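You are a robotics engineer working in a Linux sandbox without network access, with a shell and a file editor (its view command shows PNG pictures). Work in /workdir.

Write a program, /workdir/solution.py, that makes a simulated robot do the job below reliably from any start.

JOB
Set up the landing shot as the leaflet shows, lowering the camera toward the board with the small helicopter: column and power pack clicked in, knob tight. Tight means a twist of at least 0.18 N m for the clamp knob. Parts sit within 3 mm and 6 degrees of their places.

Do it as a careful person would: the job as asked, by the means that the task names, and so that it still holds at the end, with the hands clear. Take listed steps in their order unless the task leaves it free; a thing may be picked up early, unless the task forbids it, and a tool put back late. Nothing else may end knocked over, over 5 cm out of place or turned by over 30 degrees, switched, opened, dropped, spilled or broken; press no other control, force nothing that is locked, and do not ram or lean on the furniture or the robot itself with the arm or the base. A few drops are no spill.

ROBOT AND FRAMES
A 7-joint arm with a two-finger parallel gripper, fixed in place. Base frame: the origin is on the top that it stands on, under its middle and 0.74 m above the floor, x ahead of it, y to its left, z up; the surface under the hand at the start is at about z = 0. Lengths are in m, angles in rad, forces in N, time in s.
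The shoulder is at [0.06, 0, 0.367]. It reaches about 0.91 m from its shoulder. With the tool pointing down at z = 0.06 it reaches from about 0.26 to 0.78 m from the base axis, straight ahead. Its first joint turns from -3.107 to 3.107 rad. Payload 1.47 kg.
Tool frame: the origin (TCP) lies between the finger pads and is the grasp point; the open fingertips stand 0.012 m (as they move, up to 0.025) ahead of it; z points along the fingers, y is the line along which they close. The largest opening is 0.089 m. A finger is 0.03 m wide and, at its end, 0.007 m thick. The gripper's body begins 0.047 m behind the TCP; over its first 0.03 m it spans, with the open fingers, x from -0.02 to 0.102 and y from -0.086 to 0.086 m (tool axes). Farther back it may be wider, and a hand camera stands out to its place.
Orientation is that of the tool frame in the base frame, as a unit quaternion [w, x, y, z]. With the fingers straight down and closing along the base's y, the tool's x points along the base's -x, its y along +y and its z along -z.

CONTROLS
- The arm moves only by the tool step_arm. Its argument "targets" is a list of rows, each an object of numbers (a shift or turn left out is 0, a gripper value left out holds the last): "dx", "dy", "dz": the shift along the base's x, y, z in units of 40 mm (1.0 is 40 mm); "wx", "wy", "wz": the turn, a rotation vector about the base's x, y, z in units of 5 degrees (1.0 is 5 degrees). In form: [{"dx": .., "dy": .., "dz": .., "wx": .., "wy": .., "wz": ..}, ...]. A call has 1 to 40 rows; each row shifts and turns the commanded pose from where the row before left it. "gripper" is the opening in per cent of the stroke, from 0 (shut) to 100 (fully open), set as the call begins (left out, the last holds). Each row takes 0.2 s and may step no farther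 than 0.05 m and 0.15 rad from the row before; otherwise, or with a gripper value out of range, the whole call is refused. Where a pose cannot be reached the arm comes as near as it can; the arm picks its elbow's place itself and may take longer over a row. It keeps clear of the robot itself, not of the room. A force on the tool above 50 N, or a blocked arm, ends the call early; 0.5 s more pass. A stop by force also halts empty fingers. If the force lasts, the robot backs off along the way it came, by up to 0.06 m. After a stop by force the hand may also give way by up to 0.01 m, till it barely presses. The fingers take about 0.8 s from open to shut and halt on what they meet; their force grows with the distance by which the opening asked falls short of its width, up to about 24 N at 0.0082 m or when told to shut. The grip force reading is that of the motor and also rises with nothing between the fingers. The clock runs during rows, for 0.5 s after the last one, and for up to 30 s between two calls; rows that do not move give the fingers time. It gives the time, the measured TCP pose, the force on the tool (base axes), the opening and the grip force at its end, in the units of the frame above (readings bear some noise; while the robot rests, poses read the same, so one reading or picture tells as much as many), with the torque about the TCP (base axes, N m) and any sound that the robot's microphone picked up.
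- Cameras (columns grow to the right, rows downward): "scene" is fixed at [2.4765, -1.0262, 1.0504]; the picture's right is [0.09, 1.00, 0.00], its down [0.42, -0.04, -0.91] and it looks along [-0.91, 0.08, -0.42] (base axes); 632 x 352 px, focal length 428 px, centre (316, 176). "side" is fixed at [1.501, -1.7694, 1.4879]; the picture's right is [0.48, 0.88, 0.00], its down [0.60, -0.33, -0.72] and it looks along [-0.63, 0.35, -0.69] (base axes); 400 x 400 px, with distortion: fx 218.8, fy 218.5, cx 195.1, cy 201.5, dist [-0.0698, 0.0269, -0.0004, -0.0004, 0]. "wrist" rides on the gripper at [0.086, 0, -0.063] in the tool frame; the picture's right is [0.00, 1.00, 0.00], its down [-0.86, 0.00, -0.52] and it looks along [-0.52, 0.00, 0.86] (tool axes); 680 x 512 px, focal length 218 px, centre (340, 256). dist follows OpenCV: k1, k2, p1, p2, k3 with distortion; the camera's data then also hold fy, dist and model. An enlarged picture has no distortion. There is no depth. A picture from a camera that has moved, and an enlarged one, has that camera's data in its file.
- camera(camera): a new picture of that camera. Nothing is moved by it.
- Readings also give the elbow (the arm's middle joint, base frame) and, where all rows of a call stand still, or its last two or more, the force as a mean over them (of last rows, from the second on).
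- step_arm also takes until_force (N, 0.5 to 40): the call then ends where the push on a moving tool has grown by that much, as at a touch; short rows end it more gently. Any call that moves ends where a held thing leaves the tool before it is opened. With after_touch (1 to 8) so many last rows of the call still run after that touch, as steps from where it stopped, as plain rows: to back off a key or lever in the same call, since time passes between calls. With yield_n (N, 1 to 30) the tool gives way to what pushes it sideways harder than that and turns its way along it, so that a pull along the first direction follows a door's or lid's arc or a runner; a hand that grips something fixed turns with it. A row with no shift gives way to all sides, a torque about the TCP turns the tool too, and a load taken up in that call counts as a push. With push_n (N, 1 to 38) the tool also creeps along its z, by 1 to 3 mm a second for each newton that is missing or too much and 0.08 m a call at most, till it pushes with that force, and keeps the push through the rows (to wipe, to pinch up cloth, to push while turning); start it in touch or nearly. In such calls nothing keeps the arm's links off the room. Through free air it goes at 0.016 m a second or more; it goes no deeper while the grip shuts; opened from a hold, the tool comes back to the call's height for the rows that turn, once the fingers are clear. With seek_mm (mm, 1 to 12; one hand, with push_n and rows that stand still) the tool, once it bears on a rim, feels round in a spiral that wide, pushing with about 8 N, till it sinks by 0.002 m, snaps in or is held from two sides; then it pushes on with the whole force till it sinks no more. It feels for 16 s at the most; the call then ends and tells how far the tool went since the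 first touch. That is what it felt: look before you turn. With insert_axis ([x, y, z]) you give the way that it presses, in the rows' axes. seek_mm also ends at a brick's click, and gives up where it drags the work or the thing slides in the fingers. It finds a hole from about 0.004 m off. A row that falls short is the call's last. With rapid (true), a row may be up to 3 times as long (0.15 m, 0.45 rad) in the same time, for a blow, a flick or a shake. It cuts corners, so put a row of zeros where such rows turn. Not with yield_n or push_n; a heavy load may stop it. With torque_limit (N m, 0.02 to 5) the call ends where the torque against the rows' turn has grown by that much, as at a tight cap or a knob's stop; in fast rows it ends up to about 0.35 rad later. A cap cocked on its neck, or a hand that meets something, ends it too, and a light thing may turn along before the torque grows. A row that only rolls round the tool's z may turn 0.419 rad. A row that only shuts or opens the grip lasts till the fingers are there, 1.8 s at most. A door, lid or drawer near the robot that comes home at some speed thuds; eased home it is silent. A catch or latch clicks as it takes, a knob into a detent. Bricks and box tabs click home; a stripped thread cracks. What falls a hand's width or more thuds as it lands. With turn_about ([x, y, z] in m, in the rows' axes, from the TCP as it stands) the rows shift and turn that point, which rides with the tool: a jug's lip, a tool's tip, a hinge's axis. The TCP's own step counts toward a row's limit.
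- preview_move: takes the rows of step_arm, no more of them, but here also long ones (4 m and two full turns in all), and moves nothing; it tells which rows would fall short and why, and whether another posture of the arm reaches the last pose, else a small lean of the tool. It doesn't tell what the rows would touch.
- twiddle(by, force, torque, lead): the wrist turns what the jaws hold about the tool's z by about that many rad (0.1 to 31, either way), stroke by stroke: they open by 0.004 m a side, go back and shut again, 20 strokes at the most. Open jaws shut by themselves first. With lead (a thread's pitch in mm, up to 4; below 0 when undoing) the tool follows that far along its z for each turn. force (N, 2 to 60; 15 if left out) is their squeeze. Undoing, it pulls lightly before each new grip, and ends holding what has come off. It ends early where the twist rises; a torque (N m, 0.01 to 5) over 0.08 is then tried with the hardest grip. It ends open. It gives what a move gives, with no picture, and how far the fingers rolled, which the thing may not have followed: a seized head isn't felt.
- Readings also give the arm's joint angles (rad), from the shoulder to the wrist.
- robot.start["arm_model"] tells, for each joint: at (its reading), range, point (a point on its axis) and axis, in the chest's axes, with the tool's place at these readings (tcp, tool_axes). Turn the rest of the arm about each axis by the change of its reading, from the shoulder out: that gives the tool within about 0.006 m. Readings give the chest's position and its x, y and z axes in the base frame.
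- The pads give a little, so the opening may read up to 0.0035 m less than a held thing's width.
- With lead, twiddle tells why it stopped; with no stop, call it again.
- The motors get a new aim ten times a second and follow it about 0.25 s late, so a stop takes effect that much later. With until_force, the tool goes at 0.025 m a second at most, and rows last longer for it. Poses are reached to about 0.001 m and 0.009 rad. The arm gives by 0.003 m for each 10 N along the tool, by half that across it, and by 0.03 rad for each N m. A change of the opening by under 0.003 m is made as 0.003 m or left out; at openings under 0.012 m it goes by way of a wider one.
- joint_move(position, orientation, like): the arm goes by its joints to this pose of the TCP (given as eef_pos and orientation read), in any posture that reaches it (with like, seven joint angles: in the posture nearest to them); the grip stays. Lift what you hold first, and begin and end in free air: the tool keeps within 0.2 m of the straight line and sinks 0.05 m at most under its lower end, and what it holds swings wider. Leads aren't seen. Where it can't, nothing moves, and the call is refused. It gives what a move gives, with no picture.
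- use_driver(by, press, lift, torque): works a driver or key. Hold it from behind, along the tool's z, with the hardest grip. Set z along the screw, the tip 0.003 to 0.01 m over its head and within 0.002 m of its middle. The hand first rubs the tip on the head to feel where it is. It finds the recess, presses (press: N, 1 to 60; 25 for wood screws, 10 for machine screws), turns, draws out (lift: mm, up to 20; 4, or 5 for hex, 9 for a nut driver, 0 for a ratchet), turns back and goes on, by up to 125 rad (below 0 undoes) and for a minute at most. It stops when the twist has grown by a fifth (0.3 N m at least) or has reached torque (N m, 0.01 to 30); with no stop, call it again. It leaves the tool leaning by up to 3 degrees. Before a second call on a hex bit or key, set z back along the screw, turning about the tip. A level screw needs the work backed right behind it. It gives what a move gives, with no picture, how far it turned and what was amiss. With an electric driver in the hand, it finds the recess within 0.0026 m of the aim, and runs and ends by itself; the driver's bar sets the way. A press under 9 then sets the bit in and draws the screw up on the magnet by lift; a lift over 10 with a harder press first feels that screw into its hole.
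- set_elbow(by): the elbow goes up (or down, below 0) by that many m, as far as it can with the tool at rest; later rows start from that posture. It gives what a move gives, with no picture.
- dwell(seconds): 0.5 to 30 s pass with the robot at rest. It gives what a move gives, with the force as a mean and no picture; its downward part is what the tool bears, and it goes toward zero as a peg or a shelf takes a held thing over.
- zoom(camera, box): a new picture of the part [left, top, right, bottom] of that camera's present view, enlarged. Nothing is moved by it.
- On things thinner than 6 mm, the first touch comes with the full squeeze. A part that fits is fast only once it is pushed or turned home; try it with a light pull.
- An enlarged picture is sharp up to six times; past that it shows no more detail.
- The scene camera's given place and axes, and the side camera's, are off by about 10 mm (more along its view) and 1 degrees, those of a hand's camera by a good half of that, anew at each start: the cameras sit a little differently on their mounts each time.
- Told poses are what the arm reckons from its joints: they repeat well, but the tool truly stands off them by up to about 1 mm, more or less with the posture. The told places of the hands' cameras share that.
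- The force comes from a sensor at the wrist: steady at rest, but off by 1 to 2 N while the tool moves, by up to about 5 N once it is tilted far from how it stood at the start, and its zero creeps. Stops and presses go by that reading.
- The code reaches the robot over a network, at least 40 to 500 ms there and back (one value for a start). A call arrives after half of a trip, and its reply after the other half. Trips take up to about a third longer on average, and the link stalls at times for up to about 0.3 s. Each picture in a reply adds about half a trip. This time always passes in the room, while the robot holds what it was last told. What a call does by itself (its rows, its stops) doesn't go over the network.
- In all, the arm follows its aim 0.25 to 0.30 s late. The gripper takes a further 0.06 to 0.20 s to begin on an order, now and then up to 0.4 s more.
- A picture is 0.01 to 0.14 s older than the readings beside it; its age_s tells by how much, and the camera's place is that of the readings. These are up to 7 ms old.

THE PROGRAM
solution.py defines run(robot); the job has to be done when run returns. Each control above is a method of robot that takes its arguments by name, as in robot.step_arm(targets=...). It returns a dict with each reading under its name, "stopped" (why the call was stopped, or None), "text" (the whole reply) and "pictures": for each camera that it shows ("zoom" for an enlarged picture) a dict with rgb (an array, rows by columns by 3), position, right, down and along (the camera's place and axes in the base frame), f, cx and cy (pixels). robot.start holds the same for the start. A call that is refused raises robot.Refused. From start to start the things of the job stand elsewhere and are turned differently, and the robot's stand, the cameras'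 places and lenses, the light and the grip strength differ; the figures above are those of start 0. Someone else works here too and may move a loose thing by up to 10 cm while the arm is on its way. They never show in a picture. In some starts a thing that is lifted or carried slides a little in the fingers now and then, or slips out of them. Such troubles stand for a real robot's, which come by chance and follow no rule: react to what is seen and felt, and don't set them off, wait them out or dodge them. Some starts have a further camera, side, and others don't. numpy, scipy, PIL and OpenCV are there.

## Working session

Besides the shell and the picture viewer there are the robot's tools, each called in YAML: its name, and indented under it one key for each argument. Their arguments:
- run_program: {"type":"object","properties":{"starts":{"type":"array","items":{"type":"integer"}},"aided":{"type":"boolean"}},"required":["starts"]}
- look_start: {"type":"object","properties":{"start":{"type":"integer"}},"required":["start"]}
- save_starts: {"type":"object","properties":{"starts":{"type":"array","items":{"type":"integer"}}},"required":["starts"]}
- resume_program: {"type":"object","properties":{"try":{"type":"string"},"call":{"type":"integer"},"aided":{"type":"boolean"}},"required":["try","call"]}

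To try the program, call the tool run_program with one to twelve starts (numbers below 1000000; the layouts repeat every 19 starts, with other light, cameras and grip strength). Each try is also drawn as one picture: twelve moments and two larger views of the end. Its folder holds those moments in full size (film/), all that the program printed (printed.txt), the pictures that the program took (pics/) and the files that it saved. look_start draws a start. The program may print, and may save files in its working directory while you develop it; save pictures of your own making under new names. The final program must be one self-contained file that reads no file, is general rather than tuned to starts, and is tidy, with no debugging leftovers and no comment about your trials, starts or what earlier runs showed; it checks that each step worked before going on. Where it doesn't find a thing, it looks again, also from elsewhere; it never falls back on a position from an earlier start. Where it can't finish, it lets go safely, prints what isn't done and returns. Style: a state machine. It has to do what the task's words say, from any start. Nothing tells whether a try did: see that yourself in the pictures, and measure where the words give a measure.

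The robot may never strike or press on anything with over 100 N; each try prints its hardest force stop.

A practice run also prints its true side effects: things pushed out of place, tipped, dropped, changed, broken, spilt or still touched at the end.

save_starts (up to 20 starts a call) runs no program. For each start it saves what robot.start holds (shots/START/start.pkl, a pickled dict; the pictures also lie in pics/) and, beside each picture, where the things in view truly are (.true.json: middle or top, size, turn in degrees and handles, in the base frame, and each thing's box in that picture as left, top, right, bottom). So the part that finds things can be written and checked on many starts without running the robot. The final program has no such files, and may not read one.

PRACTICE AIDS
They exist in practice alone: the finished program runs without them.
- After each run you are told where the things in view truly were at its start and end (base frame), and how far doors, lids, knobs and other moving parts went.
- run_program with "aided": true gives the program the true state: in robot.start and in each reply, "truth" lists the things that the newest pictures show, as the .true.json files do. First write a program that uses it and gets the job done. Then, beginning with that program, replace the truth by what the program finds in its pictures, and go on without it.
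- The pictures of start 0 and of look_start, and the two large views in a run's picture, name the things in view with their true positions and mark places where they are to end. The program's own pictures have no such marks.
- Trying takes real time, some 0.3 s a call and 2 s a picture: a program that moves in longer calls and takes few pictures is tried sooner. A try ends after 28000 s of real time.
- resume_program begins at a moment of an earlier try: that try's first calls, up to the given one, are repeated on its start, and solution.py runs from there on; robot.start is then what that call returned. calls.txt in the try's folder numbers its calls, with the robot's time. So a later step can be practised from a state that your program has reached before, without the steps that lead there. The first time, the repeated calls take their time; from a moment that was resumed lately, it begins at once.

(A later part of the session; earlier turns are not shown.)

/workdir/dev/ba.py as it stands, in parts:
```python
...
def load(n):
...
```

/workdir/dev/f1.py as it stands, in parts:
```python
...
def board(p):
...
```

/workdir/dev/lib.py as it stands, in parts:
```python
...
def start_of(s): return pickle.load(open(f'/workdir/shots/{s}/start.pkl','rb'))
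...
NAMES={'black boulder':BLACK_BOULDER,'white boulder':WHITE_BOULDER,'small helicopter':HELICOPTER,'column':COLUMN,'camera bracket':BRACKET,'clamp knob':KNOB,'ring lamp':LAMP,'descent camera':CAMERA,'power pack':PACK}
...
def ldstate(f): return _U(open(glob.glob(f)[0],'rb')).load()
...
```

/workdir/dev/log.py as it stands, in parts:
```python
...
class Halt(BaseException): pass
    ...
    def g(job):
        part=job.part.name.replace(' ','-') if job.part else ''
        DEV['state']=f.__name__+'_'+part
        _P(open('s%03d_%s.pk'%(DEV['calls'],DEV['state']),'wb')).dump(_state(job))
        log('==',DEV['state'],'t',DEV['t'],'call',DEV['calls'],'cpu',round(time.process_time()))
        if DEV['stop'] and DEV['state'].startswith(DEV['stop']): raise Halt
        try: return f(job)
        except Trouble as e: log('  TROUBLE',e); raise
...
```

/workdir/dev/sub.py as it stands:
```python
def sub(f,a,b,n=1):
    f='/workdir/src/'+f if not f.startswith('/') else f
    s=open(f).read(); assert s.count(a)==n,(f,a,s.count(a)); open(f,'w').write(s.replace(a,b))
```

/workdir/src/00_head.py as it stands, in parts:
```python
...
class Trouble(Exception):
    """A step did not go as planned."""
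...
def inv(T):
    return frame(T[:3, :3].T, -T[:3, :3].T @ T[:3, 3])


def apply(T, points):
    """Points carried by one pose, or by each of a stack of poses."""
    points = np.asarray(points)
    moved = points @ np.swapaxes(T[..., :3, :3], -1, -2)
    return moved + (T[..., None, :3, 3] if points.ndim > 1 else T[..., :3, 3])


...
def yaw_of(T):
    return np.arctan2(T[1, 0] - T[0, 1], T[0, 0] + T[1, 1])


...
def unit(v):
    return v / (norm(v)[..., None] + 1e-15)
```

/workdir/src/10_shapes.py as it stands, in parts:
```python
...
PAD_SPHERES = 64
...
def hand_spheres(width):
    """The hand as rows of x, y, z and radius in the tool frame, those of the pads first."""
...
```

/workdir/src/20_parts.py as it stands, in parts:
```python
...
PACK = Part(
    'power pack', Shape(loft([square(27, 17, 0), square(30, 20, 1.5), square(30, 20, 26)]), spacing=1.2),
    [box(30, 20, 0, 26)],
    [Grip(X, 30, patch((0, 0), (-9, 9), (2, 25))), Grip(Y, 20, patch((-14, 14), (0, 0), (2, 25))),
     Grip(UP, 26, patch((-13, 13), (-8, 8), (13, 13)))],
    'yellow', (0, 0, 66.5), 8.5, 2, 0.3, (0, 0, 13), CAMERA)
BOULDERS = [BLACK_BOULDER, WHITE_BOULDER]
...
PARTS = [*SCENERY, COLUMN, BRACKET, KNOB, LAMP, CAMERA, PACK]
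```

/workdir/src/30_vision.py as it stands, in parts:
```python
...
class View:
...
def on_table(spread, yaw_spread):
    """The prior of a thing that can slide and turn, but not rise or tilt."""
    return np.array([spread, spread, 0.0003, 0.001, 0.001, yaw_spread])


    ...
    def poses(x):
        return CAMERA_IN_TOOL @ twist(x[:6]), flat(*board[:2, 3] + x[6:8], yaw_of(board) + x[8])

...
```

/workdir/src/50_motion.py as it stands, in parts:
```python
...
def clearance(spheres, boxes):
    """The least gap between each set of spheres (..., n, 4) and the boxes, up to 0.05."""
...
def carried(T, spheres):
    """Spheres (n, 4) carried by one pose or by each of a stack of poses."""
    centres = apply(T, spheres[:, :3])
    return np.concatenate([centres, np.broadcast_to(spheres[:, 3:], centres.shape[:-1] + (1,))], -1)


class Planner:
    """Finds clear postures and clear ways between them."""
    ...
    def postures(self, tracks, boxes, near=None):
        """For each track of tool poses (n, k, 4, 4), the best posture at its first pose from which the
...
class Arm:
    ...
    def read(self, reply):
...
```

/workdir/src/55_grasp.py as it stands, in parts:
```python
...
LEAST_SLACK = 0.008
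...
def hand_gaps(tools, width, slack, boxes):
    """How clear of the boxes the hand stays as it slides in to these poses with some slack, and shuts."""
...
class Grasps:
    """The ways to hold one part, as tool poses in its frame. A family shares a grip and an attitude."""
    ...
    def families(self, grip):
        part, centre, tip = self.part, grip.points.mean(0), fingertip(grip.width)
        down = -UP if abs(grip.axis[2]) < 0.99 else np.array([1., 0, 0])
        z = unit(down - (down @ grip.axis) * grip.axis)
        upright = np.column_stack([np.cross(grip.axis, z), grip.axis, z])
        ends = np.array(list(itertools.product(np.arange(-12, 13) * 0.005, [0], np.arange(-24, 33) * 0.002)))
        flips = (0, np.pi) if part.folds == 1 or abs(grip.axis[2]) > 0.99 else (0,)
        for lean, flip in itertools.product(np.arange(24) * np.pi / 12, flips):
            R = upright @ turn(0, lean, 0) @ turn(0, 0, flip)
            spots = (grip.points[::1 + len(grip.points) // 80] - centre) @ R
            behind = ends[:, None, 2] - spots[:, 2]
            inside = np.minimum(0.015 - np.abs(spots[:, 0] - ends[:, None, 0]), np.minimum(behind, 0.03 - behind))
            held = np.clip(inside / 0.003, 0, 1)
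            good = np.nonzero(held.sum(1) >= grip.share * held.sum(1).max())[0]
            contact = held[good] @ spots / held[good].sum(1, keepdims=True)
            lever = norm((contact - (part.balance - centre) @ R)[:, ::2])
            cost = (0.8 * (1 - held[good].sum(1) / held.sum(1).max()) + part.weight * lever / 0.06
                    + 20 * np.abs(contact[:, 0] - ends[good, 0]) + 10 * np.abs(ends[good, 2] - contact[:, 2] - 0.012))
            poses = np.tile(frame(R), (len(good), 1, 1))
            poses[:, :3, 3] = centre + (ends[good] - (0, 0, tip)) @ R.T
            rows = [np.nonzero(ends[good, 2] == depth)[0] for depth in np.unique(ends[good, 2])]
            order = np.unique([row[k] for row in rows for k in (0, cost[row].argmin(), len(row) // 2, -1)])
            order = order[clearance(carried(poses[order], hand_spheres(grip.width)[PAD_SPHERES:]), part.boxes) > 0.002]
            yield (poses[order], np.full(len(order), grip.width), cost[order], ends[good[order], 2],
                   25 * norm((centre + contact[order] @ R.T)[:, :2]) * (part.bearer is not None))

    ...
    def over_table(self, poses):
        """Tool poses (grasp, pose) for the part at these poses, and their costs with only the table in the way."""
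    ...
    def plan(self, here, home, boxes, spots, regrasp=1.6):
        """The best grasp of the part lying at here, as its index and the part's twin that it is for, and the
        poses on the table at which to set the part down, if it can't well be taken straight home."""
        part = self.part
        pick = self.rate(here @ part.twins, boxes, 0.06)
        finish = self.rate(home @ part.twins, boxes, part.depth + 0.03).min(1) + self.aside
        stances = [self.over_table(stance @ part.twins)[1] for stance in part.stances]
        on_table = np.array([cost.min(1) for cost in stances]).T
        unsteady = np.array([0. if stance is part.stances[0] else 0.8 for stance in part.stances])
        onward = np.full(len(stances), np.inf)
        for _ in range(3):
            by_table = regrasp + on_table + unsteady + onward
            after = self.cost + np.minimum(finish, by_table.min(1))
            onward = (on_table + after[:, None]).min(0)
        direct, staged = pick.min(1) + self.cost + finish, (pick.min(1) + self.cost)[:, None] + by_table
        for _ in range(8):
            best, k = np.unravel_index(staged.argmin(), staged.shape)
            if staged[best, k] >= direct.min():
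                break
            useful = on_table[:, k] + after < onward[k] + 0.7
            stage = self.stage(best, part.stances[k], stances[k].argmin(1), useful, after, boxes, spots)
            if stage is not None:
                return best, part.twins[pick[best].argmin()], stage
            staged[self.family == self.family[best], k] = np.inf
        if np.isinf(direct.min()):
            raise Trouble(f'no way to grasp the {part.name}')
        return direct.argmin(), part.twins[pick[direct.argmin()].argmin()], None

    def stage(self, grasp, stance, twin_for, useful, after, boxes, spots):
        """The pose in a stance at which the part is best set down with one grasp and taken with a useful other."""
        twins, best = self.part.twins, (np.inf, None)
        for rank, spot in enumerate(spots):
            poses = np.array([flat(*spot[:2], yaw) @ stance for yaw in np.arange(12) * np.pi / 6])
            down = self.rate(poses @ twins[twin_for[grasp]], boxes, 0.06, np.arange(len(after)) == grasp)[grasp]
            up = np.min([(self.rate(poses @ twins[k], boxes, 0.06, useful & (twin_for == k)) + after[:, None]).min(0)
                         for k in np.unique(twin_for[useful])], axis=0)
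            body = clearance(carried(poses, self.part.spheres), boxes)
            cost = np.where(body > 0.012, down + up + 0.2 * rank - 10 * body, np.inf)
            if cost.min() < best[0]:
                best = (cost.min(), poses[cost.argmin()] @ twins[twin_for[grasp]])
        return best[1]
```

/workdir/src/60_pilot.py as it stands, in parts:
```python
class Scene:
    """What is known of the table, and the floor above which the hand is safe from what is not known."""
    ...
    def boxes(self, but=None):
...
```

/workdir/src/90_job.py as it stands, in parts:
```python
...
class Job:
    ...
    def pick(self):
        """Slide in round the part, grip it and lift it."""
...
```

```bash
cd /workdir && awk '/== approach_helicopter/,/== survey_helicopter/' runs/026_start3/trace.txt | head -24| cut -c1-200; echo ...; awk '/== approach_column/,/== carry_column/' runs/026_start3/trace.txt | head -48 | cut -c1-200; echo; echo START7;  awk '/== approach_column/,/== carry_column/' runs/026_start7/trace.txt | head -36 | cut -c1-200; grep -n "^START\|def hand_spheres" -A32 src/10_shapes.py | tail -45
```

```text
== approach_helicopter t 146.0 call 104 cpu 32
   #105 step_arm 1 [0 0 0] {'gripper': 57.995} -> [539.6 133.4 144.9] F [-0.3  1.4  1.1] T [-250.  -30.  -20.] w 51.2 
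   #106 swing [264.2 184.3 133.2] [0.51, -0.06, 0.15, 2.74, 0.22, 0.7, 0.34] off 0.17
  locate v046_approach_helicopter helicopter 0.58 err [-0.3  0.3 -0.3] -180.0
== pick_helicopter t 151.0 call 108 cpu 33
   #109 step_arm 1 [1.9 3.  0. ]  -> [266.5 187.2 133. ] F [-0.4 -0.1  0.3] T [ 30. -70.   0.] w 51.2 
  locate v047_pick_helicopter helicopter 0.58 err [-0.1 -0.2 -0.3] 179.8
   #112 step_arm 1 [ 0.1 -0.5 -0.1]  -> [266.6 187.1 133. ] F [-0.3 -0.1  0.4] T [ 20. -60.   0.] w 51.2 
   #113 step_arm 12 [-14.2  -1.7 -53.2] {'until_force': 5} -> [252.9 186.2  82.7] F [-0.5  0.4  2.1] T [ 40. -20.  20.] w 51.5 stopped in row 12: touch
   #114 step_arm 2 [-0.7 -1.  -3.2] {'until_force': 5} -> [253.6 185.7  82.8] F [-0.2 -0.2  1.9] T [ 70. -20.  10.] w 51.2 stopped in row 2: touch
  TROUBLE the hand met something
== recover_helicopter t 158.6 call 114 cpu 33
   #115 step_arm 3 [0 0 0]  -> [252.6 186.1  83.1] F [-0.  -0.   1.4] T [ 20. -10.   0.] w 51.2 
   #116 step_arm 7 [14.1  1.6 53.1] {'until_force': 15} -> [267.  186.8 135.8] F [0.  0.3 0.3] T [-30.   0.  10.] w 51.2 
== survey_helicopter t 162.6 call 116 cpu 33
== approach_helicopter t 162.6 call 116 cpu 34
   #117 swing [247.3 201.9 132.4] [0.84, -0.08, 0.08, 2.77, -0.29, 0.65, -0.52] off 0.06
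  locate v049_approach_helicopter helicopter 0.66 err [-0.4  0.1 -0.3] -179.1
== pick_helicopter t 165.0 call 119 cpu 34
   #120 step_arm 1 [-0.3 -0.7  0. ]  -> [246.2 202.  132.4] F [-0.1 -0.4 -0.4] T [ 50. -20.   0.] w 51.2 
  locate v050_pick_helicopter helicopter 0.67 err [-0.6  0.2 -0.2] -179.3
   #123 step_arm 1 [-0.1  0.1  0.1]  -> [246.3 202.1 132.4] F [-0.2 -0.5 -0.5] T [ 60. -30.  10.] w 51.2 
   #124 step_arm 11 [  1.7 -14.3 -53. ] {'until_force': 5} -> [248.8 187.1  79.7] F [-0.2 -0.4 -0.3] T [ 40. -20.  10.] w 51.2 
   #125 step_arm 1 [0 0 0] {'gripper': 0.0} -> [248.8 187.   79.8] F [-0.1 -0.3 -0.2] T [ 30. -20.   0.] w 29.9 
...
== approach_column t 194.6 call 140 cpu 37
   #141 step_arm 1 [0 0 0] {'gripper': 49.55} -> [452.3 243.5 159.9] F [-0.5 -0.9 -1.3] T [-10. -60.  40.] w 43.7 
   #142 swing [452.3 243.3 239.4] [0.71, 0.39, 0.06, 1.82, -0.44, 1.4, -2.19] off 0.01
   #143 swing [148.3 294.3 190.6] [1.18, -0.21, 0.02, 2.68, 0.19, 0.81, 0.64] off 0.02
   #144 swing [148.  293.6 110.5] [1.19, 0.06, 0.04, 2.71, 0.27, 0.52, 0.56] off 0.01
  locate v057_approach_column column 0.78 err [-0.4 -0.7  0.6] 
== pick_column t 203.5 call 146 cpu 38
   #147 step_arm 2 [  1.3  -0.3 -23.8]  -> [149.4 293.3  86.9] F [-0.3 -0.1  0.1] T [ 10. -40.   0.] w 43.7 
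  locate v058_pick_column column 0.76 err [-0.3 -0.   1. ] 
   #150 step_arm 1 [0.1 0.6 0.6]  -> [149.4 294.1  88.3] F [-0.3 -0.2  0. ] T [ 30. -30.   0.] w 43.7 
   #151 step_arm 12 [ -9.4  -4.2 -54.2] {'until_force': 5} -> [139.8 289.2  34.3] F [-0.4 -0.1  0.3] T [ 20. -60.   0.] w 43.7 
   #152 step_arm 1 [0 0 0] {'gripper': 0.0} -> [139.8 289.3  34.4] F [-0.5 -0.3  1.8] T [  60. -110.  -30.] w 35.6 
   #153 step_arm 1 [0 0 0] {'gripper': 49.099} -> [140.  289.4  33.5] F [-0.2 -0.2  0.8] T [ 30. -10.   0.] w 43.9 
  TROUBLE the fingers missed the column
== recover_column t 213.1 call 153 cpu 39
   #154 step_arm 3 [0 0 0]  -> [140.  289.4  33.5] F [-0.1 -0.1  0.3] T [ 10. -30.   0.] w 43.9 
   #155 step_arm 7 [ 9.5  4.2 54. ] {'until_force': 15} -> [150.3 294.1  87.6] F [-0.3  0.  -0.1] T [  0. -40.   0.] w 43.9 
   #156 step_arm 2 [ 0.   0.  23.2]  -> [149.7 293.5 110.5] F [-0.1  0.   0. ] T [  0. -10.   0.] w 43.9 
== survey_column t 218.2 call 156 cpu 39
== choose_column t 218.2 call 156 cpu 39
== approach_column t 218.2 call 156 cpu 40
   #157 swing [150.2 294.4 110.7] [1.19, 0.06, 0.04, 2.71, 0.27, 0.52, -2.58] off 0.06
  locate v060_approach_column column 0.77 err [ 0.4 -0.3  0.6] 
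== pick_column t 223.8 call 159 cpu 42
   #160 step_arm 2 [  0.8  -0.6 -23.7]  -> [150.7 293.   87.2] F [-0.1  0.   0.3] T [  0. -20.  10.] w 43.9 
  locate v061_pick_column column 0.74 err [ 0.1 -0.3  0.5] 
   #163 step_arm 1 [-0.6 -0.2  0.1]  -> [149.6 292.9  87.4] F [-0.1  0.   0.2] T [  0. -20.   0.] w 43.9 
   #164 step_arm 11 [ -9.4  -3.6 -54.1] {'until_force': 5} -> [139.8 289.7  33.8] F [-0.2  0.   0.5] T [  0. -30.  10.] w 43.9 
   #165 step_arm 1 [0 0 0] {'gripper': 0.0} -> [140.  290.   33.9] F [-0.2  0.2  0.6] T [-40.   0.   0.] w 35.9 
   #166 step_arm 1 [0 0 0] {'gripper': 49.437} -> [140.  290.   33.8] F [-0.1  0.2  0.5] T [-20. -30.  10.] w 43.9 
  TROUBLE the fingers missed the column
== recover_column t 235.5 call 166 cpu 44
   #167 step_arm 3 [0 0 0]  -> [140.  290.   33.9] F [-0.1  0.2  0.4] T [-20. -30.  10.] w 43.9 
   #168 step_arm 7 [ 9.5  3.8 54. ] {'until_force': 15} -> [150.2 293.7  87.3] F [-0.1  0.1  0. ] T [-10. -20.   0.] w 43.9 
   #169 step_arm 2 [ 0.   0.  23.7]  -> [149.8 293.  111.1] F [-0.3  0.3  0.1] T [-40. -40.  20.] w 43.9 
== survey_column t 240.6 call 169 cpu 44
== choose_column t 240.6 call 169 cpu 44
== approach_column t 240.6 call 169 cpu 45
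   #170 swing [160.1 297.7 196.5] [1.04, 0.17, -0.05, 2.29, 0.39, 1.32, 0.35] off 0.02
   #171 swing [159.9 297.4 116. ] [1.03, 0.37, -0.03, 2.3, 0.43, 1.13, 0.27] off 0.01
  locate v063_approach_column column 0.75 err [-0.2  0.1  0.6] 
== pick_column t 246.9 call 173 cpu 46
   #174 step_arm 2 [ -0.    0.9 -39.5]  -> [159.9 299.   76.6] F [-0.9  0.2  0.1] T [ -20. -110.   60.] w 43.9 
  locate v064_pick_column column 0.61 err [0.3 0.3 1. ] 
   #177 step_arm 1 [0.4 0.3 0.4]  -> [159.9 298.8  76.9] F [-0.8  0.2  0. ] T [ -20. -100.   50.] w 43.9 
   #178 step_arm 11 [-33.  -14.6 -41.4] {'until_force': 5} -> [127.2 283.9  35.3] F [-0.7  0.1 -0.2] T [-10. -60.  30.] w 43.9 
   #179 step_arm 1 [0 0 0] {'gripper': 0.0} -> [127.  283.8  35.3] F [-1.1  0.2 -0.1] T [-20. -80.  40.] w 22.1 
   #180 step_arm 8 [ 0.   0.  85.7]  -> [127.6 283.9 120.9] F [-1.   0.3 -3.3] T [-40. -40.  60.] w 22.1 

START7
== approach_column t 179.8 call 118 cpu 33
   #119 step_arm 1 [0 0 0] {'gripper': 49.55} -> [504.6 336.6 165.1] F [-0.2  0.6 -0.5] T [-80. -20.  10.] w 43.6 
   #120 swing [306.1 419.  189.2] [1.08, 0.27, -0.06, 2.11, 0.1, 0.8, 0.8] off 0.05
   #121 swing [306.1 418.2 109.3] [1.01, 0.45, 0.01, 2.14, 0.09, 0.61, 0.79] off 0.01
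  locate v053_approach_column column 0.75 err [ 0.2 -0.   0.4] 
== pick_column t 188.0 call 123 cpu 34
   #124 step_arm 2 [ -0.7  -0.8 -24.3]  -> [305.3 418.1  86. ] F [ 0.   0.  -0.1] T [ 0. 20. 10.] w 43.6 
  locate v054_pick_column column 0.74 err [-0.2  0.4  0.7] 
   #127 step_arm 1 [-0.3  0.2  0.2]  -> [305.  417.9  85.7] F [0.  0.3 0. ] T [-50.  10.  20.] w 43.6 
   #128 step_arm 11 [ -4.    0.  -54.8] {'until_force': 5} -> [300.5 418.3  31. ] F [ 0.1  0.2 -0.1] T [-30.  20.  10.] w 43.6 
   #129 step_arm 1 [0 0 0] {'gripper': 0.0} -> [300.9 418.3  31.1] F [0.1 0.3 0.1] T [-70.  80. -10.] w 36.0 
   #130 step_arm 1 [0 0 0] {'gripper': 49.55} -> [300.8 418.3  31. ] F [0.1 0.4 0.1] T [-50.  10.  10.] w 43.6 
  TROUBLE the fingers missed the column
== recover_column t 197.4 call 130 cpu 35
   #131 step_arm 3 [0 0 0]  -> [300.8 418.3  31.1] F [ 0.1  0.4 -0. ] T [-50. -20.  10.] w 43.6 
   #132 step_arm 7 [ 4.   0.1 54.9] {'until_force': 15} -> [304.6 417.9  85.3] F [ 0.   0.1 -0.1] T [-20.  10.  10.] w 43.6 
   #133 step_arm 3 [ 0.   0.  24.3]  -> [304.6 418.3 109.8] F [-0.1  0.2  0.1] T [-30.   0.  10.] w 43.6 
== survey_column t 202.9 call 133 cpu 35
== choose_column t 202.9 call 133 cpu 35
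== approach_column t 202.9 call 133 cpu 36
   #134 swing [304.3 418.9 190.6] [1.0, 0.26, 0.02, 2.13, 0.08, 0.79, 0.81] off 0.01
   #135 swing [305.5 418.1 109.9] [0.97, 0.44, 0.05, 2.14, 0.07, 0.6, -2.33] off 0.05
  locate v056_approach_column column 0.84 err [0.5 0.6 0.5] 
== pick_column t 209.6 call 137 cpu 38
   #138 step_arm 2 [  0.7   0.9 -24.4]  -> [305.5 419.3  86. ] F [0.3 0.3 0.1] T [-40.  60.   0.] w 43.6 
  locate v057_pick_column column 0.8 err [0.3 0.8 0.6] 
   #141 step_arm 1 [-0.  -0.   0.1]  -> [305.5 419.1  86.1] F [ 0.4  0.3 -0.1] T [-40. 100.   0.] w 43.6 
   #142 step_arm 12 [ -4.   -0.4 -54.9] {'until_force': 5} -> [301.7 419.8  30.4] F [-0.1  0.2  0.2] T [-20.   0.  10.] w 43.6 
   #143 step_arm 1 [0 0 0] {'gripper': 0.0} -> [301.8 419.8  30.6] F [0.1 0.2 0.2] T [-30.  10. -10.] w 22.0 
   #144 step_arm 8 [ 0.   0.  86.3]  -> [302.5 418.8 117.3] F [-0.1  0.3 -3.1] T [-40.  10.  10.] w 22.0 
== carry_column t 222.5 call 144 cpu 39
== approach_column t 235.4 call 152 cpu 40
   #153 swing [ 80.1 471.6 189.2] [1.47, 0.19, 0.04, 2.25, 0.09, 0.67, -1.18] off 0.02
   #154 swing [131.5 442.3 111.4] [0.49, 0.54, 0.62, 2.31, 1.03, 0.66, -2.5] off 0.02
  locate v061_approach_column column 0.77 err [0.5 0.6 0.1] 
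== pick_column t 239.5 call 156 cpu 42
135:def hand_spheres(width):
136-    """The hand as rows of x, y, z and radius in the tool frame, those of the pads first."""
137-    half, tip = width / 2, fingertip(width)
138-    finger = [(x, half + y, tip - z, 0.001) for x in (-0.014, -0.007, 0, 0.007, 0.014) for y in (0.001, 0.006)
139-              for z in (0.001, 0.007, 0.014, 0.024, 0.035) if z < 0.002 or abs(x) > 0.01]
140-    finger += [(x, half + 0.009, tip - z, 0.006) for x in (-0.005, 0.005) for z in (0.014, 0.024, 0.034)]
141-    finger += [(0, half + y, tip - z, 0.013) for y, z in ((0.010, 0.044), (0.022, 0.056), (0.031, 0.068))]
142-    finger += [(0, half / 2 + 0.038, -0.075, 0.013)]
143-    body = [(x, y, -0.055, 0.009) for x in (-0.015, 0, 0.015) for y in (-0.043, -0.028, -0.014, 0, 0.014, 0.028, 0.043)]
144-    body += [(0, y, z, r) for y in (-0.022, 0.022) for z, r in ((-0.085, 0.036), (-0.12, 0.043))]
145-    body += [(0, 0, -0.16, 0.058), (0, 0, -0.2, 0.052), (0, 0, -0.24, 0.052),
146-             (0.083, 0, -0.068, 0.029), (0.055, 0, -0.088, 0.016), (-0.05, 0, -0.093, 0.030)]
147-    return np.vstack([np.repeat(finger, 2, axis=0) * np.tile([[1, 1, 1, 1], [1, -1, 1, 1]], (len(finger), 1)), body])
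148-
149-
150-def hand_shape(width):
151-    """What of the hand can hide things from its camera."""
152-    half, tip = 500 * width, 1000 * fingertip(width)
153-    solids = [block(48, 104, -150, -44)]
154-    for side in (-1, 1):
155-        solids += [block(33, 9, tip - 38, tip + 1, 0, side * (half + 3.5)),
156-                   block(24, 10, tip - 38, tip - 6, 0, side * (half + 11)),
157-                   lump([(x, side * y, z) for x in (-14, 14) for y, z in
158-                         ((half, tip - 36), (half + 18, tip - 34), (half + 44, tip - 66), (45, -90), (12, -72))])]
159-    return Shape(*solids, spacing=100.)
160-
```

```bash
cd /workdir && grep -n -i "TROUBLE\|force on\|backed\|blocked" runs/026_start{2,5,6,7,8}/trace.txt | grep -v touch | cut -c1-330; grep -n "stopped" runs/026_start5/trace.txt | grep -v touch | cut -c1-300; grep -c set_down runs/026_start*/calls.txt; grep -H "^== set_down" runs/026_start*/trace.txt | cut -c1-100
```

```text
runs/026_start5/trace.txt:205:   #156 step_arm 8 [0 0 0] {'push_n': 23} -> [ 525.  -140.   214.5] F [-5.9  2.5 21.2] T [-10. -50. -10.] w 0.0 heard: snap | stops so far: 1, the hardest at 50 N | stopped in row 3: the force on the tool passed its limit at 50 N (the readings are from after the stop); the commanded pose is now the 
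runs/026_start6/trace.txt:126:  TROUBLE the hand met something
runs/026_start6/trace.txt:328:  TROUBLE the lamp is out of reach
runs/026_start6/trace.txt:334:  TROUBLE the lamp is out of reach
runs/026_start6/trace.txt:340:  TROUBLE the lamp is out of reach
runs/026_start6/trace.txt:382:  TROUBLE the camera is out of reach
runs/026_start7/trace.txt:166:  TROUBLE the fingers missed the column
runs/026_start8/trace.txt:323:  TROUBLE the camera is out of reach
205:   #156 step_arm 8 [0 0 0] {'push_n': 23} -> [ 525.  -140.   214.5] F [-5.9  2.5 21.2] T [-10. -50. -10.] w 0.0 heard: snap | stops so far: 1, the hardest at 50 N | stopped in row 3: the force on the tool passed its limit at 50 N (the readings are from after the stop); the commanded pose is now 
310:   #236 twiddle 0 [0 0 0] {'by': 20, 'force': 15, 'torque': 0.26, 'lead': 1.25} -> [ 523.5 -141.4  207.5] F [-0.3  0.2  0. ] T [-60. -60. -10.] w 47.2 stops so far: 1, the hardest at 50 N | fingers rolled: 3.595 | strokes: 4 | stopped: the twist at the wrist rose to the torque asked for
runs/026_start2/calls.txt:0
runs/026_start3/calls.txt:0
runs/026_start5/calls.txt:0
runs/026_start6/calls.txt:0
runs/026_start7/calls.txt:0
runs/026_start8/calls.txt:0
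runs/026_start2/trace.txt:== set_down_bracket t 323.0 call 175 cpu 34
runs/026_start2/trace.txt:== set_down_power-pack t 750.5 call 312 cpu 72
runs/026_start3/trace.txt:== set_down_column t 265.3 call 185 cpu 48
runs/026_start5/trace.txt:== set_down_bracket t 266.1 call 178 cpu 39
runs/026_start6/trace.txt:== set_down_column t 262.4 call 145 cpu 28
runs/026_start7/trace.txt:== set_down_column t 225.0 call 146 cpu 39
```

```bash
cd /workdir && awk '/== approach_lamp/,/== carry_lamp/' runs/026_start6/trace.txt | head -50 | cut -c1-200; cat dev/t5.py; cat dev/lib.py | head -60
```

```text
== approach_lamp t 632.3 call 249 cpu 53
  TROUBLE the lamp is out of reach
== recover_lamp t 632.3 call 249 cpu 53
   #250 step_arm 3 [0 0 0]  -> [469.2 146.6 237.8] F [1.8 1.1 0.7] T [-180.  170.  230.] w 71.3 
== survey_lamp t 639.5 call 250 cpu 53
== choose_lamp t 639.5 call 250 cpu 53
== approach_lamp t 639.5 call 250 cpu 57
  TROUBLE the lamp is out of reach
== recover_lamp t 639.5 call 250 cpu 57
   #251 step_arm 3 [0 0 0]  -> [469.2 146.6 237.8] F [1.8 1.1 0.7] T [-170.  150.  210.] w 71.3 
== survey_lamp t 645.0 call 251 cpu 57
== choose_lamp t 645.0 call 251 cpu 57
== approach_lamp t 645.0 call 251 cpu 61
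  TROUBLE the lamp is out of reach
== recover_lamp t 645.0 call 251 cpu 61
   #252 step_arm 3 [0 0 0]  -> [469.2 146.6 237.8] F [1.8 1.1 0.7] T [-160.  170.  230.] w 71.3 
== survey_lamp t 650.5 call 252 cpu 61
== choose_lamp t 650.5 call 252 cpu 61
== approach_lamp t 650.5 call 252 cpu 65
   #253 step_arm 1 [0 0 0] {'gripper': 83.333} -> [469.2 146.6 237.8] F [1.8 1.1 0.6] T [-180.  160.  220.] w 73.9 
   #254 swing [469.6 146.2 317.8] [-0.09, -0.06, 0.03, 2.32, 0.99, 1.2, -2.17] off 0.0
   #255 swing [744.8 198.2 105.5] [0.25, 0.96, 0.02, 1.32, 0.14, 0.62, -0.5] off 0.01
  locate v082_approach_lamp lamp 0.84 err [-0.6  0.2  0.4] 112.1
== pick_lamp t 660.9 call 257 cpu 65
   #258 step_arm 1 [ 1.7 -0.8 -1.2]  -> [746.4 196.7 104.5] F [0.6 0.7 0.4] T [-110.  100.    0.] w 73.9 
  locate v083_pick_lamp lamp 0.85 err [-1.1 -0.5  0.5] 105.0
   #261 step_arm 1 [-0.5 -0.6  0.1]  -> [746.5 197.  104.9] F [0.3 0.4 0.4] T [-70.  60.   0.] w 73.9 
   #262 step_arm 12 [ 11.2   8.5 -53.2] {'until_force': 5} -> [757.1 204.7  52.2] F [0.7 0.3 0.3] T [-50. 110.  20.] w 73.9 
   #263 step_arm 1 [0 0 0] {'gripper': 0.0} -> [757.  204.6  52.4] F [0.6 0.3 0.5] T [-80. 120.  10.] w 50.4 
   #264 step_arm 8 [ 0.   0.  87.2]  -> [756.1 204.7 138.6] F [ 0.6  0.5 -0.4] T [-80. 100.   0.] w 50.4 
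== carry_lamp t 674.4 call 264 cpu 65
exec(open('/workdir/dev/lib.py').read())
LAY=pickle.load(open('/workdir/dev/layouts.pkl','rb'))
pl=Planner(start_of(0)); t=time.time(); GR={p:Grasps(p,pl) for p in PARTS}; print(round(time.time()-t,1),[len(g.cost) for g in GR.values()])
def home(p,b): return (b if p.bearer is None else home(p.bearer,b))@p.seat
for s in [int(a) for a in sys.argv[1:]] or range(19):
    sc=Scene(); sc.board=LAY[s]['board']; sc.leaflet=LAY[s]['leaflet']; sc.parts={NAMES[n]:T for n,T in LAY[s]['parts'].items()}
    loc=apply(inv(sc.board),sc.spots); sc.is_table=(loc[:,1]>-.42)&(loc[:,1]<.33)&(np.abs(loc[:,0])<.55)
    out='%2d'%s; t=time.time()
    for p in PARTS:
        if p in sc.parts:
            out+=' '+p.name[:3]
            for k in range(4):
                here=sc.parts[p]
                try: i,tw,stage=GR[p].plan(here,home(p,sc.board),sc.boxes(p),sc.free_spots(p,here[:3,3]))
                except Trouble: out+=' FAIL'; break
                G=GR[p].poses[i]; lean=lambda T:round(np.degrees(np.arccos(np.clip(-T[2,2],-1,1))))
                out+=' %d>%d'%(lean(here@tw@G),lean((home(p,sc.board) if stage is None else stage)@G))
                if stage is None: break
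                sc.parts[p]=stage; out+='*'
            out+='|'
        sc.parts[p]=home(p,sc.board)
    print(out,round(time.time()-t),flush=True)
import glob as _g
for _f in sorted(_g.glob('/workdir/src/*.py')): exec(compile(open(_f).read(),_f,'exec'))
import pickle, json, glob, time, sys, os
np.set_printoptions(precision=4,suppress=True,linewidth=200)
def show(name,rgb): cv2.imwrite(name,np.ascontiguousarray(rgb[...,::-1]))
def draw(view, bodies, others=(), im=None, col=(255,0,255)):
    im=view.rgb.copy() if im is None else im
    for shape,T in bodies:
        idx=view.visible_edges(shape,T,[b for b in list(bodies)+list(others) if b[0] is not shape])
        for u,v in view.project(apply(T,shape.points[idx])):
            cv2.circle(im,(int(u*16),int(v*16)),int(16*.8),col,-1,cv2.LINE_AA,4)
    return im
def label(im,s):
    im=np.ascontiguousarray(im); cv2.putText(im,str(s),(4,22),0,.7,(0,0,0),4); cv2.putText(im,str(s),(4,22),0,.7,(255,255,0),2); return im
def grid(ims,cols,sc=1,name='/workdir/pics/m.png'):
    ims=[cv2.resize(i,None,fx=sc,fy=sc,interpolation=cv2.INTER_AREA) for i in ims]
    while len(ims)%cols: ims.append(ims[0]*0)
    show(name,np.vstack([np.hstack(ims[i:i+cols]) for i in range(0,len(ims),cols)]))
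def start_of(s): return pickle.load(open(f'/workdir/shots/{s}/start.pkl','rb'))
def truth_of(s):
    T={}
    for f in glob.glob(f'/workdir/shots/{s}/pics/*.true.json'):
        for t in json.load(open(f))['things']: T[t['name']]=t
    return T
class FakeRobot:
    def __init__(s,st): s.start=st
def ldv(f,mount=None):
    p=pickle.load(open(f,'rb')); p['rgb']=cv2.imdecode(p['png'],1)
    v=View(p,p['tool'],p['mount'] if mount is None else mount,p['width']); v.p=p
    tr=p.get('truth') or []
    if isinstance(tr,dict): tr=tr['things']
    v.truth={t['name']:t for t in tr}
    return v
NAMES={'black boulder':BLACK_BOULDER,'white boulder':WHITE_BOULDER,'small helicopter':HELICOPTER,'column':COLUMN,'camera bracket':BRACKET,'clamp knob':KNOB,'ring lamp':LAMP,'descent camera':CAMERA,'power pack':PACK}
def true_pose(t):
    p=NAMES[t['name']]; R=turn(0,0,np.radians(t['yaw']))
    if t['tilt']>45: R=R@(turn(0,np.radians(t['tilt']),0) if p is COLUMN else turn(-np.radians(t['tilt']),0,0))
    mid=p.shape.middle*[1,1,1] if 'boulder' not in p.name else np.array([0,0,.015])
    return frame(R,t['centre'])@shift(*-mid)
class _U(pickle.Unpickler):
    def persistent_load(s,n): return next(p for p in PARTS if p.name==n)
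def ldstate(f): return _U(open(glob.glob(f)[0],'rb')).load()
def ldv2(f):
    p=pickle.load(open(glob.glob(f)[0],'rb')); p['rgb']=cv2.imdecode(p['png'],1)
    v=View(p,p['tool'],p['mount'],p['width'],p['tone']); v.truth={NAMES[t['name']]:t for t in p['truth']}; v.name=os.path.basename(f)[:-4]; return v
```

```bash
cd /workdir && sed -n 196,210p runs/026_start5/trace.txt | cut -c1-600; sed -n 116,127p runs/026_start6/trace.txt | cut -c1-200
```

```text
   #148 step_arm 1 [0 0 0] {'gripper': 0.0} -> [ 522.3 -139.3  268.9] F [-0.1  0.2  0. ] T [-30. -10.   0.] w 0.0 
   #149 step_arm 3 [  0.   0. -43.]  -> [ 522.8 -139.6  226. ] F [-0.1 -0.2 -0.3] T [ 30. -20.  10.] w 0.0 
   #150 step_arm 9 [  0.   0. -16.] {'until_force': 4} -> [ 523.2 -139.8  215.6] F [-0.1  0.   0.4] T [10.  0.  0.] w 0.0 stopped in row 9: touch
  left 0.7
   #151 step_arm 8 [0 0 0] {'push_n': 8} -> [ 524.3 -139.8  215.5] F [-0.4 -0.   7.3] T [-30.  10.   0.] w 0.0 
   #152 step_arm 8 [0 0 0] {'push_n': 11} -> [ 524.8 -139.9  215.4] F [-1.9  0.2 10.9] T [-50.  40.   0.] w 0.0 
   #153 step_arm 8 [0 0 0] {'push_n': 14} -> [ 524.8 -139.9  215.4] F [-2.   1.1 13.2] T [ 20.  10. -20.] w 0.0 
   #154 step_arm 8 [0 0 0] {'push_n': 17} -> [ 525.  -139.8  215.3] F [-3.6  1.9 16.6] T [-10.  90. -20.] w 0.0 
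   #155 step_arm 8 [0 0 0] {'push_n': 20} -> [ 525.4 -139.6  215.2] F [-5.2  2.4 19.9] T [ 30. 110. -20.] w 0.0 
   #156 step_arm 8 [0 0 0] {'push_n': 23} -> [ 525.  -140.   214.5] F [-5.9  2.5 21.2] T [-10. -50. -10.] w 0.0 heard: snap | stops so far: 1, the hardest at 50 N | stopped in row 3: the force on the tool passed its limit at 50 N (the readings are from after the stop); the commanded pose is now the measured one
   #157 step_arm 7 [-2.3  0.4 54.4]  -> [ 523.5 -139.8  269.3] F [-0.3  0.1 -0.3] T [-20. -50.   0.] w 0.0 stops so far: 1, the hardest at 50 N
== check_column t 229.3 call 157 cpu 33
   #158 swing [ 523.4 -139.6  349.3] [-0.31, 0.03, 0.02, 1.94, -0.0, 1.17, 2.06] off 0.01
   #159 swing [ 568.  -207.8  207.2] [-0.6, 0.65, 0.01, 1.52, 0.49, 1.36, 2.36] off 0.02
  seat v057_check_column sup 0.88 change [-0.2 -0.2 -0.1] 0.0
   #90 step_arm 1 [0 0 0] {'gripper': 57.995} -> [594.2 275.5 140. ] F [ 0.1 -0.6 -0.1] T [ 90.  40. -20.] w 51.7 
   #91 swing [204.8 226.8 205.7] [0.94, -0.04, 0.1, 2.45, -0.04, 1.25, -0.06] off 0.09
   #92 swing [204.8 225.6 125.4] [1.03, 0.17, 0.0, 2.5, -0.04, 1.0, -0.05] off 0.01
  locate v040_approach_helicopter helicopter 0.54 err [-0.8 -0.9 -0.4] -0.3
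== pick_helicopter t 168.7 call 94 cpu 22
   #95 step_arm 1 [-0.8 -1.7 -0.1]  -> [204.4 224.6 125.9] F [ 0.1 -0.4 -0.2] T [ 50.  30. -20.] w 51.7 
  locate v041_pick_helicopter helicopter 0.57 err [-0.2 -0.6 -0.1] 179.6
   #98 step_arm 1 [0.5 0.3 0.2]  -> [204.5 224.6 125.9] F [ 0.4 -0.6 -0.1] T [ 90.  50. -50.] w 51.7 
   #99 step_arm 11 [-12.1 -24.6 -47.6] {'until_force': 5} -> [194.  203.   84.1] F [-0.1 -0.6  0.7] T [90.  0.  0.] w 51.7 stopped in row 11: touch
   #100 step_arm 4 [-1.3 -2.7 -5.7] {'until_force': 5} -> [193.8 202.8  83.6] F [ 0.1 -0.2  0.5] T [ 70.  50. -30.] w 51.7 stopped in row 3: touch
  TROUBLE the hand met something
== recover_helicopter t 179.3 call 100 cpu 23
```

```bash
cd /workdir && cat > /tmp/a.py <<'E'
exec(open('/workdir/dev/lib.py').read())
for run,pat in (('026_start6','s249_approach*'),('026_start6','s250_approach*'),('026_start8','s*_recover_camera*')):
    s=ldstate(f'runs/{run}/{pat}')
    sc=Scene(); vars(sc).update(s['scene']); part=s['job']['part']
    pl=Planner(start_of(int(run.split('start')[1]))); g=Grasps(part,pl)
    k=s['job']['grasp']; tool=sc.parts[part]@g.poses[k]
    print(part.name,k,tool[:3,3],'z',tool[:3,2],'x',tool[:3,0], 'depth',g.depth[k])
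    fam=np.nonzero(g.family==g.family[k])[0]
    q,c=g.postures(sc.parts[part]@g.poses[fam],sc.boxes(part),0.06)
    print(np.c_[g.depth[fam]*1000,1000*(sc.parts[part]@g.poses[fam])[:,:3,3],c,q[:,3]].round(2)[::3])
E
python /tmp/a.py
```

```text
lamp 14 [0.7527 0.204  0.0492] z [ 0.      0.0001 -1.    ] x [0.9923 0.1238 0.    ] depth 0.002
[[  2.   742.8  202.77  49.2    0.37   0.79]
 [  8.   742.8  202.77  43.2    0.39   0.79]
 [ 14.   742.8  202.77  37.2    0.4    0.8 ]
 [ 20.   742.8  202.77  31.2    0.42   0.79]
 [ 26.   742.8  202.77  25.2    0.44   0.79]
 [  4.   752.72 204.01  47.2     inf   0.44]
 [ 10.   752.72 204.01  41.2     inf   0.45]
 [ 16.   752.72 204.01  35.2     inf   0.46]
 [ 22.   752.72 204.01  29.2     inf   0.47]
 [  2.   762.65 205.25  49.2     inf   0.51]
 [  8.   762.65 205.25  43.2     inf   0.51]
 [ 14.   762.65 205.25  37.2     inf   0.51]
 [ 20.   762.65 205.25  31.2     inf   0.51]
 [ 26.   762.65 205.25  25.2     inf   0.51]]
lamp 14 [0.7527 0.204  0.0492] z [ 0.      0.0001 -1.    ] x [-0.6141 -0.7892 -0.0001] depth 0.002
[[  2.   758.87 211.9   49.2     inf   0.49]
 [  8.   758.87 211.9   43.2     inf   0.49]
 [ 14.   758.87 211.9   37.2     inf   0.49]
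 [ 20.   758.87 211.9   31.2     inf   0.49]
 [ 26.   758.87 211.9   25.2     inf   0.49]
 [  4.   752.72 204.01  47.2     inf   0.44]
 [ 10.   752.72 204.01  41.2     inf   0.45]
 [ 16.   752.72 204.01  35.2     inf   0.46]
 [ 22.   752.72 204.01  29.2     inf   0.48]
 [  2.   746.58 196.12  49.2    0.41   0.76]
 [  8.   746.58 196.12  43.2    0.42   0.76]
 [ 14.   746.58 196.12  37.2    0.44   0.77]
 [ 20.   746.58 196.12  31.2    0.46   0.76]
 [ 26.   746.58 196.12  25.2    0.48   0.76]]
camera 815 [0.8419 0.0799 0.0672] z [ 0.251  -0.0636 -0.9659] x [-0.9364  0.237  -0.2589] depth 0.006
[[  6.   860.6   75.18  72.38    inf   0.61]
 [ 12.   862.11  74.8   66.58    inf   0.62]
 [  0.   849.73  77.93  75.58    inf   0.55]
 [  6.   841.87  79.92  67.2     inf   0.32]
 [ -4.   834.68  81.74  75.56    inf   0.38]
 [  2.   836.19  81.36  69.77    inf   0.33]
 [  8.   837.69  80.98  63.97    inf   0.31]
 [  2.   826.82  83.73  67.18   0.48   0.94]
 [  8.   823.65  84.53  60.09   0.43   0.97]
 [ 14.   820.47  85.33  53.     0.38   1.  ]]
```

```bash
cd /workdir && cat dev/sub.py && cat > /tmp/e.py <<'E'
exec(open('/workdir/dev/sub.py').read())
f='src/55_grasp.py'
sub(f,'''            order = order[clearance(carried(poses[order], hand_spheres(grip.width)[PAD_SPHERES:]), part.boxes) > 0.002]
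''','''            order = order[clearance(carried(poses[order], hand), part.boxes) > 0.002]
''')
sub(f,'''        flips = (0, np.pi) if part.folds == 1 or abs(grip.axis[2]) > 0.99 else (0,)
''','''        flips = (0, np.pi) if part.folds == 1 or abs(grip.axis[2]) > 0.99 else (0,)
        hand = hand_spheres(grip.width)[PAD_SPHERES:]
        if part not in BOULDERS:
            hand = np.vstack([hand, hand_spheres(grip.width + 0.005)[:PAD_SPHERES]])
''')
a=open(f).read(); i=a.index('        direct, staged = pick.min(1)'); j=a.index('    def stage(')
open(f,'w').write(a[:i]+'''        onward_by = self.cost[:, None] + np.column_stack([by_table, finish])
        for attempt in itertools.count():
            total = pick.min(1)[:, None] + onward_by
            best, k = np.unravel_index(total.argmin(), total.shape)
            twin, family = pick[best].argmin(), np.nonzero(self.family == self.family[best])[0]
            if np.isinf(total[best, k]):
                raise Trouble(f'no way to grasp the {part.name}')
            tools = here @ part.twins[twin] @ self.poses[family]
            tools[:, :2, 3] += 0.004 * unit(tools[:, :2, 3])
            pick[family[np.isinf(self.postures(tools, boxes, 0.06)[1])], twin] = np.inf
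            if np.isinf(pick[best, twin]):
                continue
            if k == len(stances):
                return best, part.twins[twin], None
            useful = on_table[:, k] + after < onward[k] + 0.7
            stage = self.stage(best, part.stances[k], stances[k].argmin(1), useful, after, boxes, spots)
            if stage is not None:
                return best, part.twins[twin], stage
            onward_by[family if attempt < 20 else slice(None), k] = np.inf

'''+a[j:])
E
python /tmp/e.py && (python dev/t5.py 0 1 2 3 4 5 6 7 8 9 > /tmp/t5a.txt 2>&1 & python dev/t5.py 10 11 12 13 14 15 16 17 18 > /tmp/t5b.txt 2>&1; wait; cat /tmp/t5a.txt /tmp/t5b.txt)
```

```text
def sub(f,a,b,n=1):
    f='/workdir/src/'+f if not f.startswith('/') else f
    s=open(f).read(); assert s.count(a)==n,(f,a,s.count(a)); open(f,'w').write(s.replace(a,b))Traceback (most recent call last):
  File "/tmp/e.py", line 3, in <module>
    sub(f,'''            order = order[clearance(carried(poses[order], hand_spheres(grip.width)[PAD_SPHERES:]), part.boxes) > 0.002]
    ~~~^^^^^^^^^^^^^^^^^^^^^^^^^^^^^^^^^^^^^^^^^^^^^^^^^^^^^^^^^^^^^^^^^^^^^^^^^^^^^^^^^^^^^^^^^^^^^^^^^^^^^^^^^^^^^^^^^^^^^^^^^^^^^
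    ''','''            order = order[clearance(carried(poses[order], hand), part.boxes) > 0.002]
    ^^^^^^^^^^^^^^^^^^^^^^^^^^^^^^^^^^^^^^^^^^^^^^^^^^^^^^^^^^^^^^^^^^^^^^^^^^^^^^^^^^^^^^^^^^^^
    ''')
    ^^^^
  File "<string>", line 3, in sub
FileNotFoundError: [Errno 2] No such file or directory: '/workdir/src/src/55_grasp.py'
```

```bash
cd /workdir && sed -i "s#f='src/55_grasp.py'#f='/workdir/src/55_grasp.py'#" /tmp/e.py && python /tmp/e.py && (python dev/t5.py 0 1 2 3 4 5 6 7 8 9 > /tmp/t5a.txt 2>&1 & python dev/t5.py 10 11 12 13 14 15 16 17 18 > /tmp/t5b.txt 2>&1; wait; cat /tmp/t5a.txt /tmp/t5b.txt)
```

```text
2.6 [21152, 20496, 269, 1308, 4980, 2542, 1033, 1704, 3631]
 0 bla 15>15| whi 30>30| hel 0>0| col 49>45| bra 15>15| kno 0>0| lam 0>0| cam 15>15| pow 0>90| 23
 1 bla 0>0| whi 0>0| hel 0>0| col 34>60| bra 0>0| kno 0>0| lam 15>15| cam 0>0| pow 0>90| 23
 2 bla 15>15| whi 30>30| hel 0>0| col 49>45| bra 30>30| kno 0>0| lam 0>0| cam 0>0| pow 0>0* 0>90| 36
 3 bla 15>15| whi 15>15| hel 15>15| col 11>11* 49>45| bra 0>0| kno 0>0| lam 0>0| cam 0>0| pow 0>90| 25
 4 bla 15>15| whi 30>30| hel 0>0| col 49>45| bra 0>0| kno 0>0| lam 0>0| cam 0>0| pow FAIL| 23
 5 bla 15>15| whi 45>45| hel 30>30| col 19>75| bra 45>45* 0>0| kno 0>0| lam 45>45| cam 0>0| pow 0>90| 34
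 6 bla 15>15| whi 30>30| hel 15>15| col 4>4* 49>45| bra 0>0| kno 0>0| lam 15>15| cam 30>30| pow 0>90| 24
 7 bla 15>15| whi 15>15| hel 0>0| col 4>4* 49>45| bra 30>30| kno 0>0| lam 0>0| cam 15>15| pow 15>15* 0>90| 27
 8 bla 15>15| whi 15>15| hel 0>0| col 34>60| bra 15>15| kno 0>0| lam 0>0| cam 30>30| pow 0>90| 22
 9 bla 0>0| whi 0>0| hel 15>15| col 49>45| bra 0>0| kno 0>0| lam 15>15| cam 15>15| pow 0>90| 32
2.6 [21152, 20496, 269, 1308, 4980, 2542, 1033, 1704, 3631]
10 bla 15>15| whi 15>15| hel 15>15| col 34>60| bra 0>0| kno 15>15* 0>0| lam 30>30| cam 45>45| pow 0>90| 34
11 bla 15>15| whi 30>30| hel 0>0| col 49>45| bra 0>0| kno 0>0| lam 0>0| cam 15>15| pow 0>0* 0>90| 36
12 bla 0>0| whi 15>15| hel 0>0| col 49>45| bra 0>0| lam 15>15| cam 15>15| 11
13 bla 15>15| whi 15>16* 2>0| hel 15>15| col 49>45| bra 15>15| kno 0>0| lam 0>0| cam 0>0| pow 15>15* 0>90| 29
14 bla 15>15| whi 30>30| hel 0>0| col 49>45| bra 0>0| kno 0>0| lam 15>15| cam 0>0| pow 0>90| 23
15 bla 15>15| whi 15>16* 2>0| hel 15>15| col 49>45| bra 15>15| kno 0>0| lam 0>0| cam 0>0| pow 30>30* 0>90| 31
16 bla 0>0| whi 15>15| hel 30>30| col 45>45| bra 0>0| kno 0>0| lam 15>15| cam 0>0| pow 15>15* 0>90| 33
17 bla 15>15| whi 30>30| hel 15>15| col 49>45| bra 30>30| kno 0>0| lam 0>0| cam 15>15| pow 0>90| 23
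18 bla 15>15| whi 30>31* 2>0| hel 30>30| col 11>11* 49>45| bra 0>0| kno 0>0* 0>0| lam 0>0| cam 15>15| pow 0>0* 0>90| 47
```

```bash
cd /workdir && cat > /tmp/a.py <<'E'
exec(open('/workdir/dev/lib.py').read())
LAY=pickle.load(open('/workdir/dev/layouts.pkl','rb'))
def home(p,b): return (b if p.bearer is None else home(p.bearer,b))@p.seat
L=LAY[4]; sc=Scene(); sc.board=L['board']; sc.leaflet=L['leaflet']; sc.parts={NAMES[n]:T for n,T in L['parts'].items()}
print('board',sc.board[:3,3],np.degrees(yaw_of(sc.board)),'leaflet',sc.leaflet[:3,3],np.degrees(yaw_of(sc.leaflet)))
print(sc.parts[PACK]); print(apply(inv(sc.board),sc.parts[PACK][:3,3]))
for p in PARTS[:-1]: sc.parts[p]=home(p,sc.board)
pl=Planner(start_of(4)); g=Grasps(PACK,pl); here=sc.parts[PACK]
tools,c=g.over_table(here@PACK.twins); print('over table',np.isfinite(c).sum())
i,j=np.nonzero(np.isfinite(c))
gap=np.array([hand_gaps(tools[a,b][None],g.widths[a],LEAST_SLACK,sc.boxes(PACK))[0] for a,b in zip(i,j)])
print('gap ok',(gap>0.0015).sum())
q,cc=g.postures(tools[i,j],sc.boxes(PACK),.06); q0,c0=g.postures(tools[i,j],[],.06)
print('reach',np.isfinite(cc).sum(),np.isfinite(c0).sum(),(np.isfinite(cc)&(gap>.0015)).sum(),(np.isfinite(c0)&(gap>.0015)).sum())
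for k in np.nonzero(np.isfinite(c0))[0][::12]: print(g.widths[i[k]],tools[i[k],j[k]][:3,2],tools[i[k],j[k]][:3,1],gap[k].round(4),cc[k].round(2),c0[k].round(2))
E
python /tmp/a.py | head -60; ls shots/4/pics
```

```text
board [0.4755 0.2956 0.    ] 0.08920403902064825 leaflet [0.47  0.564 0.   ] 0.0
[[-0.9945  0.      0.1045  0.7296]
 [-0.1045 -0.     -0.9945  0.4249]
 [ 0.     -1.      0.      0.01  ]
 [ 0.      0.      0.      1.    ]]
[0.2543 0.129  0.01  ]
over table 429
gap ok 373
reach 0 64 0 30
0.026 [ 0.4973  0.0523 -0.866 ] [ 0.1045 -0.9945  0.    ] 0.0257 inf 0.09
0.026 [ 0.4973  0.0523 -0.866 ] [-0.1045  0.9945 -0.    ] -0.0015 inf 0.22
0.026 [ 0.7032  0.0739 -0.7071] [ 0.1045 -0.9945  0.    ] 0.0063 inf 0.17
0.026 [ 0.4973  0.0523 -0.866 ] [ 0.1045 -0.9945  0.    ] 0.03 inf 0.21
0.026 [ 0.4973  0.0523 -0.866 ] [-0.1045  0.9945 -0.    ] -0.0043 inf 0.13
0.026 [ 0.8613  0.0905 -0.5   ] [ 0.1045 -0.9945  0.    ] -0.0266 inf 0.11
000_scene.json
000_scene.png
000_scene.true.json
000_side.json
000_side.png
000_side.true.json
000_wrist.json
000_wrist.png
000_wrist.true.json
```

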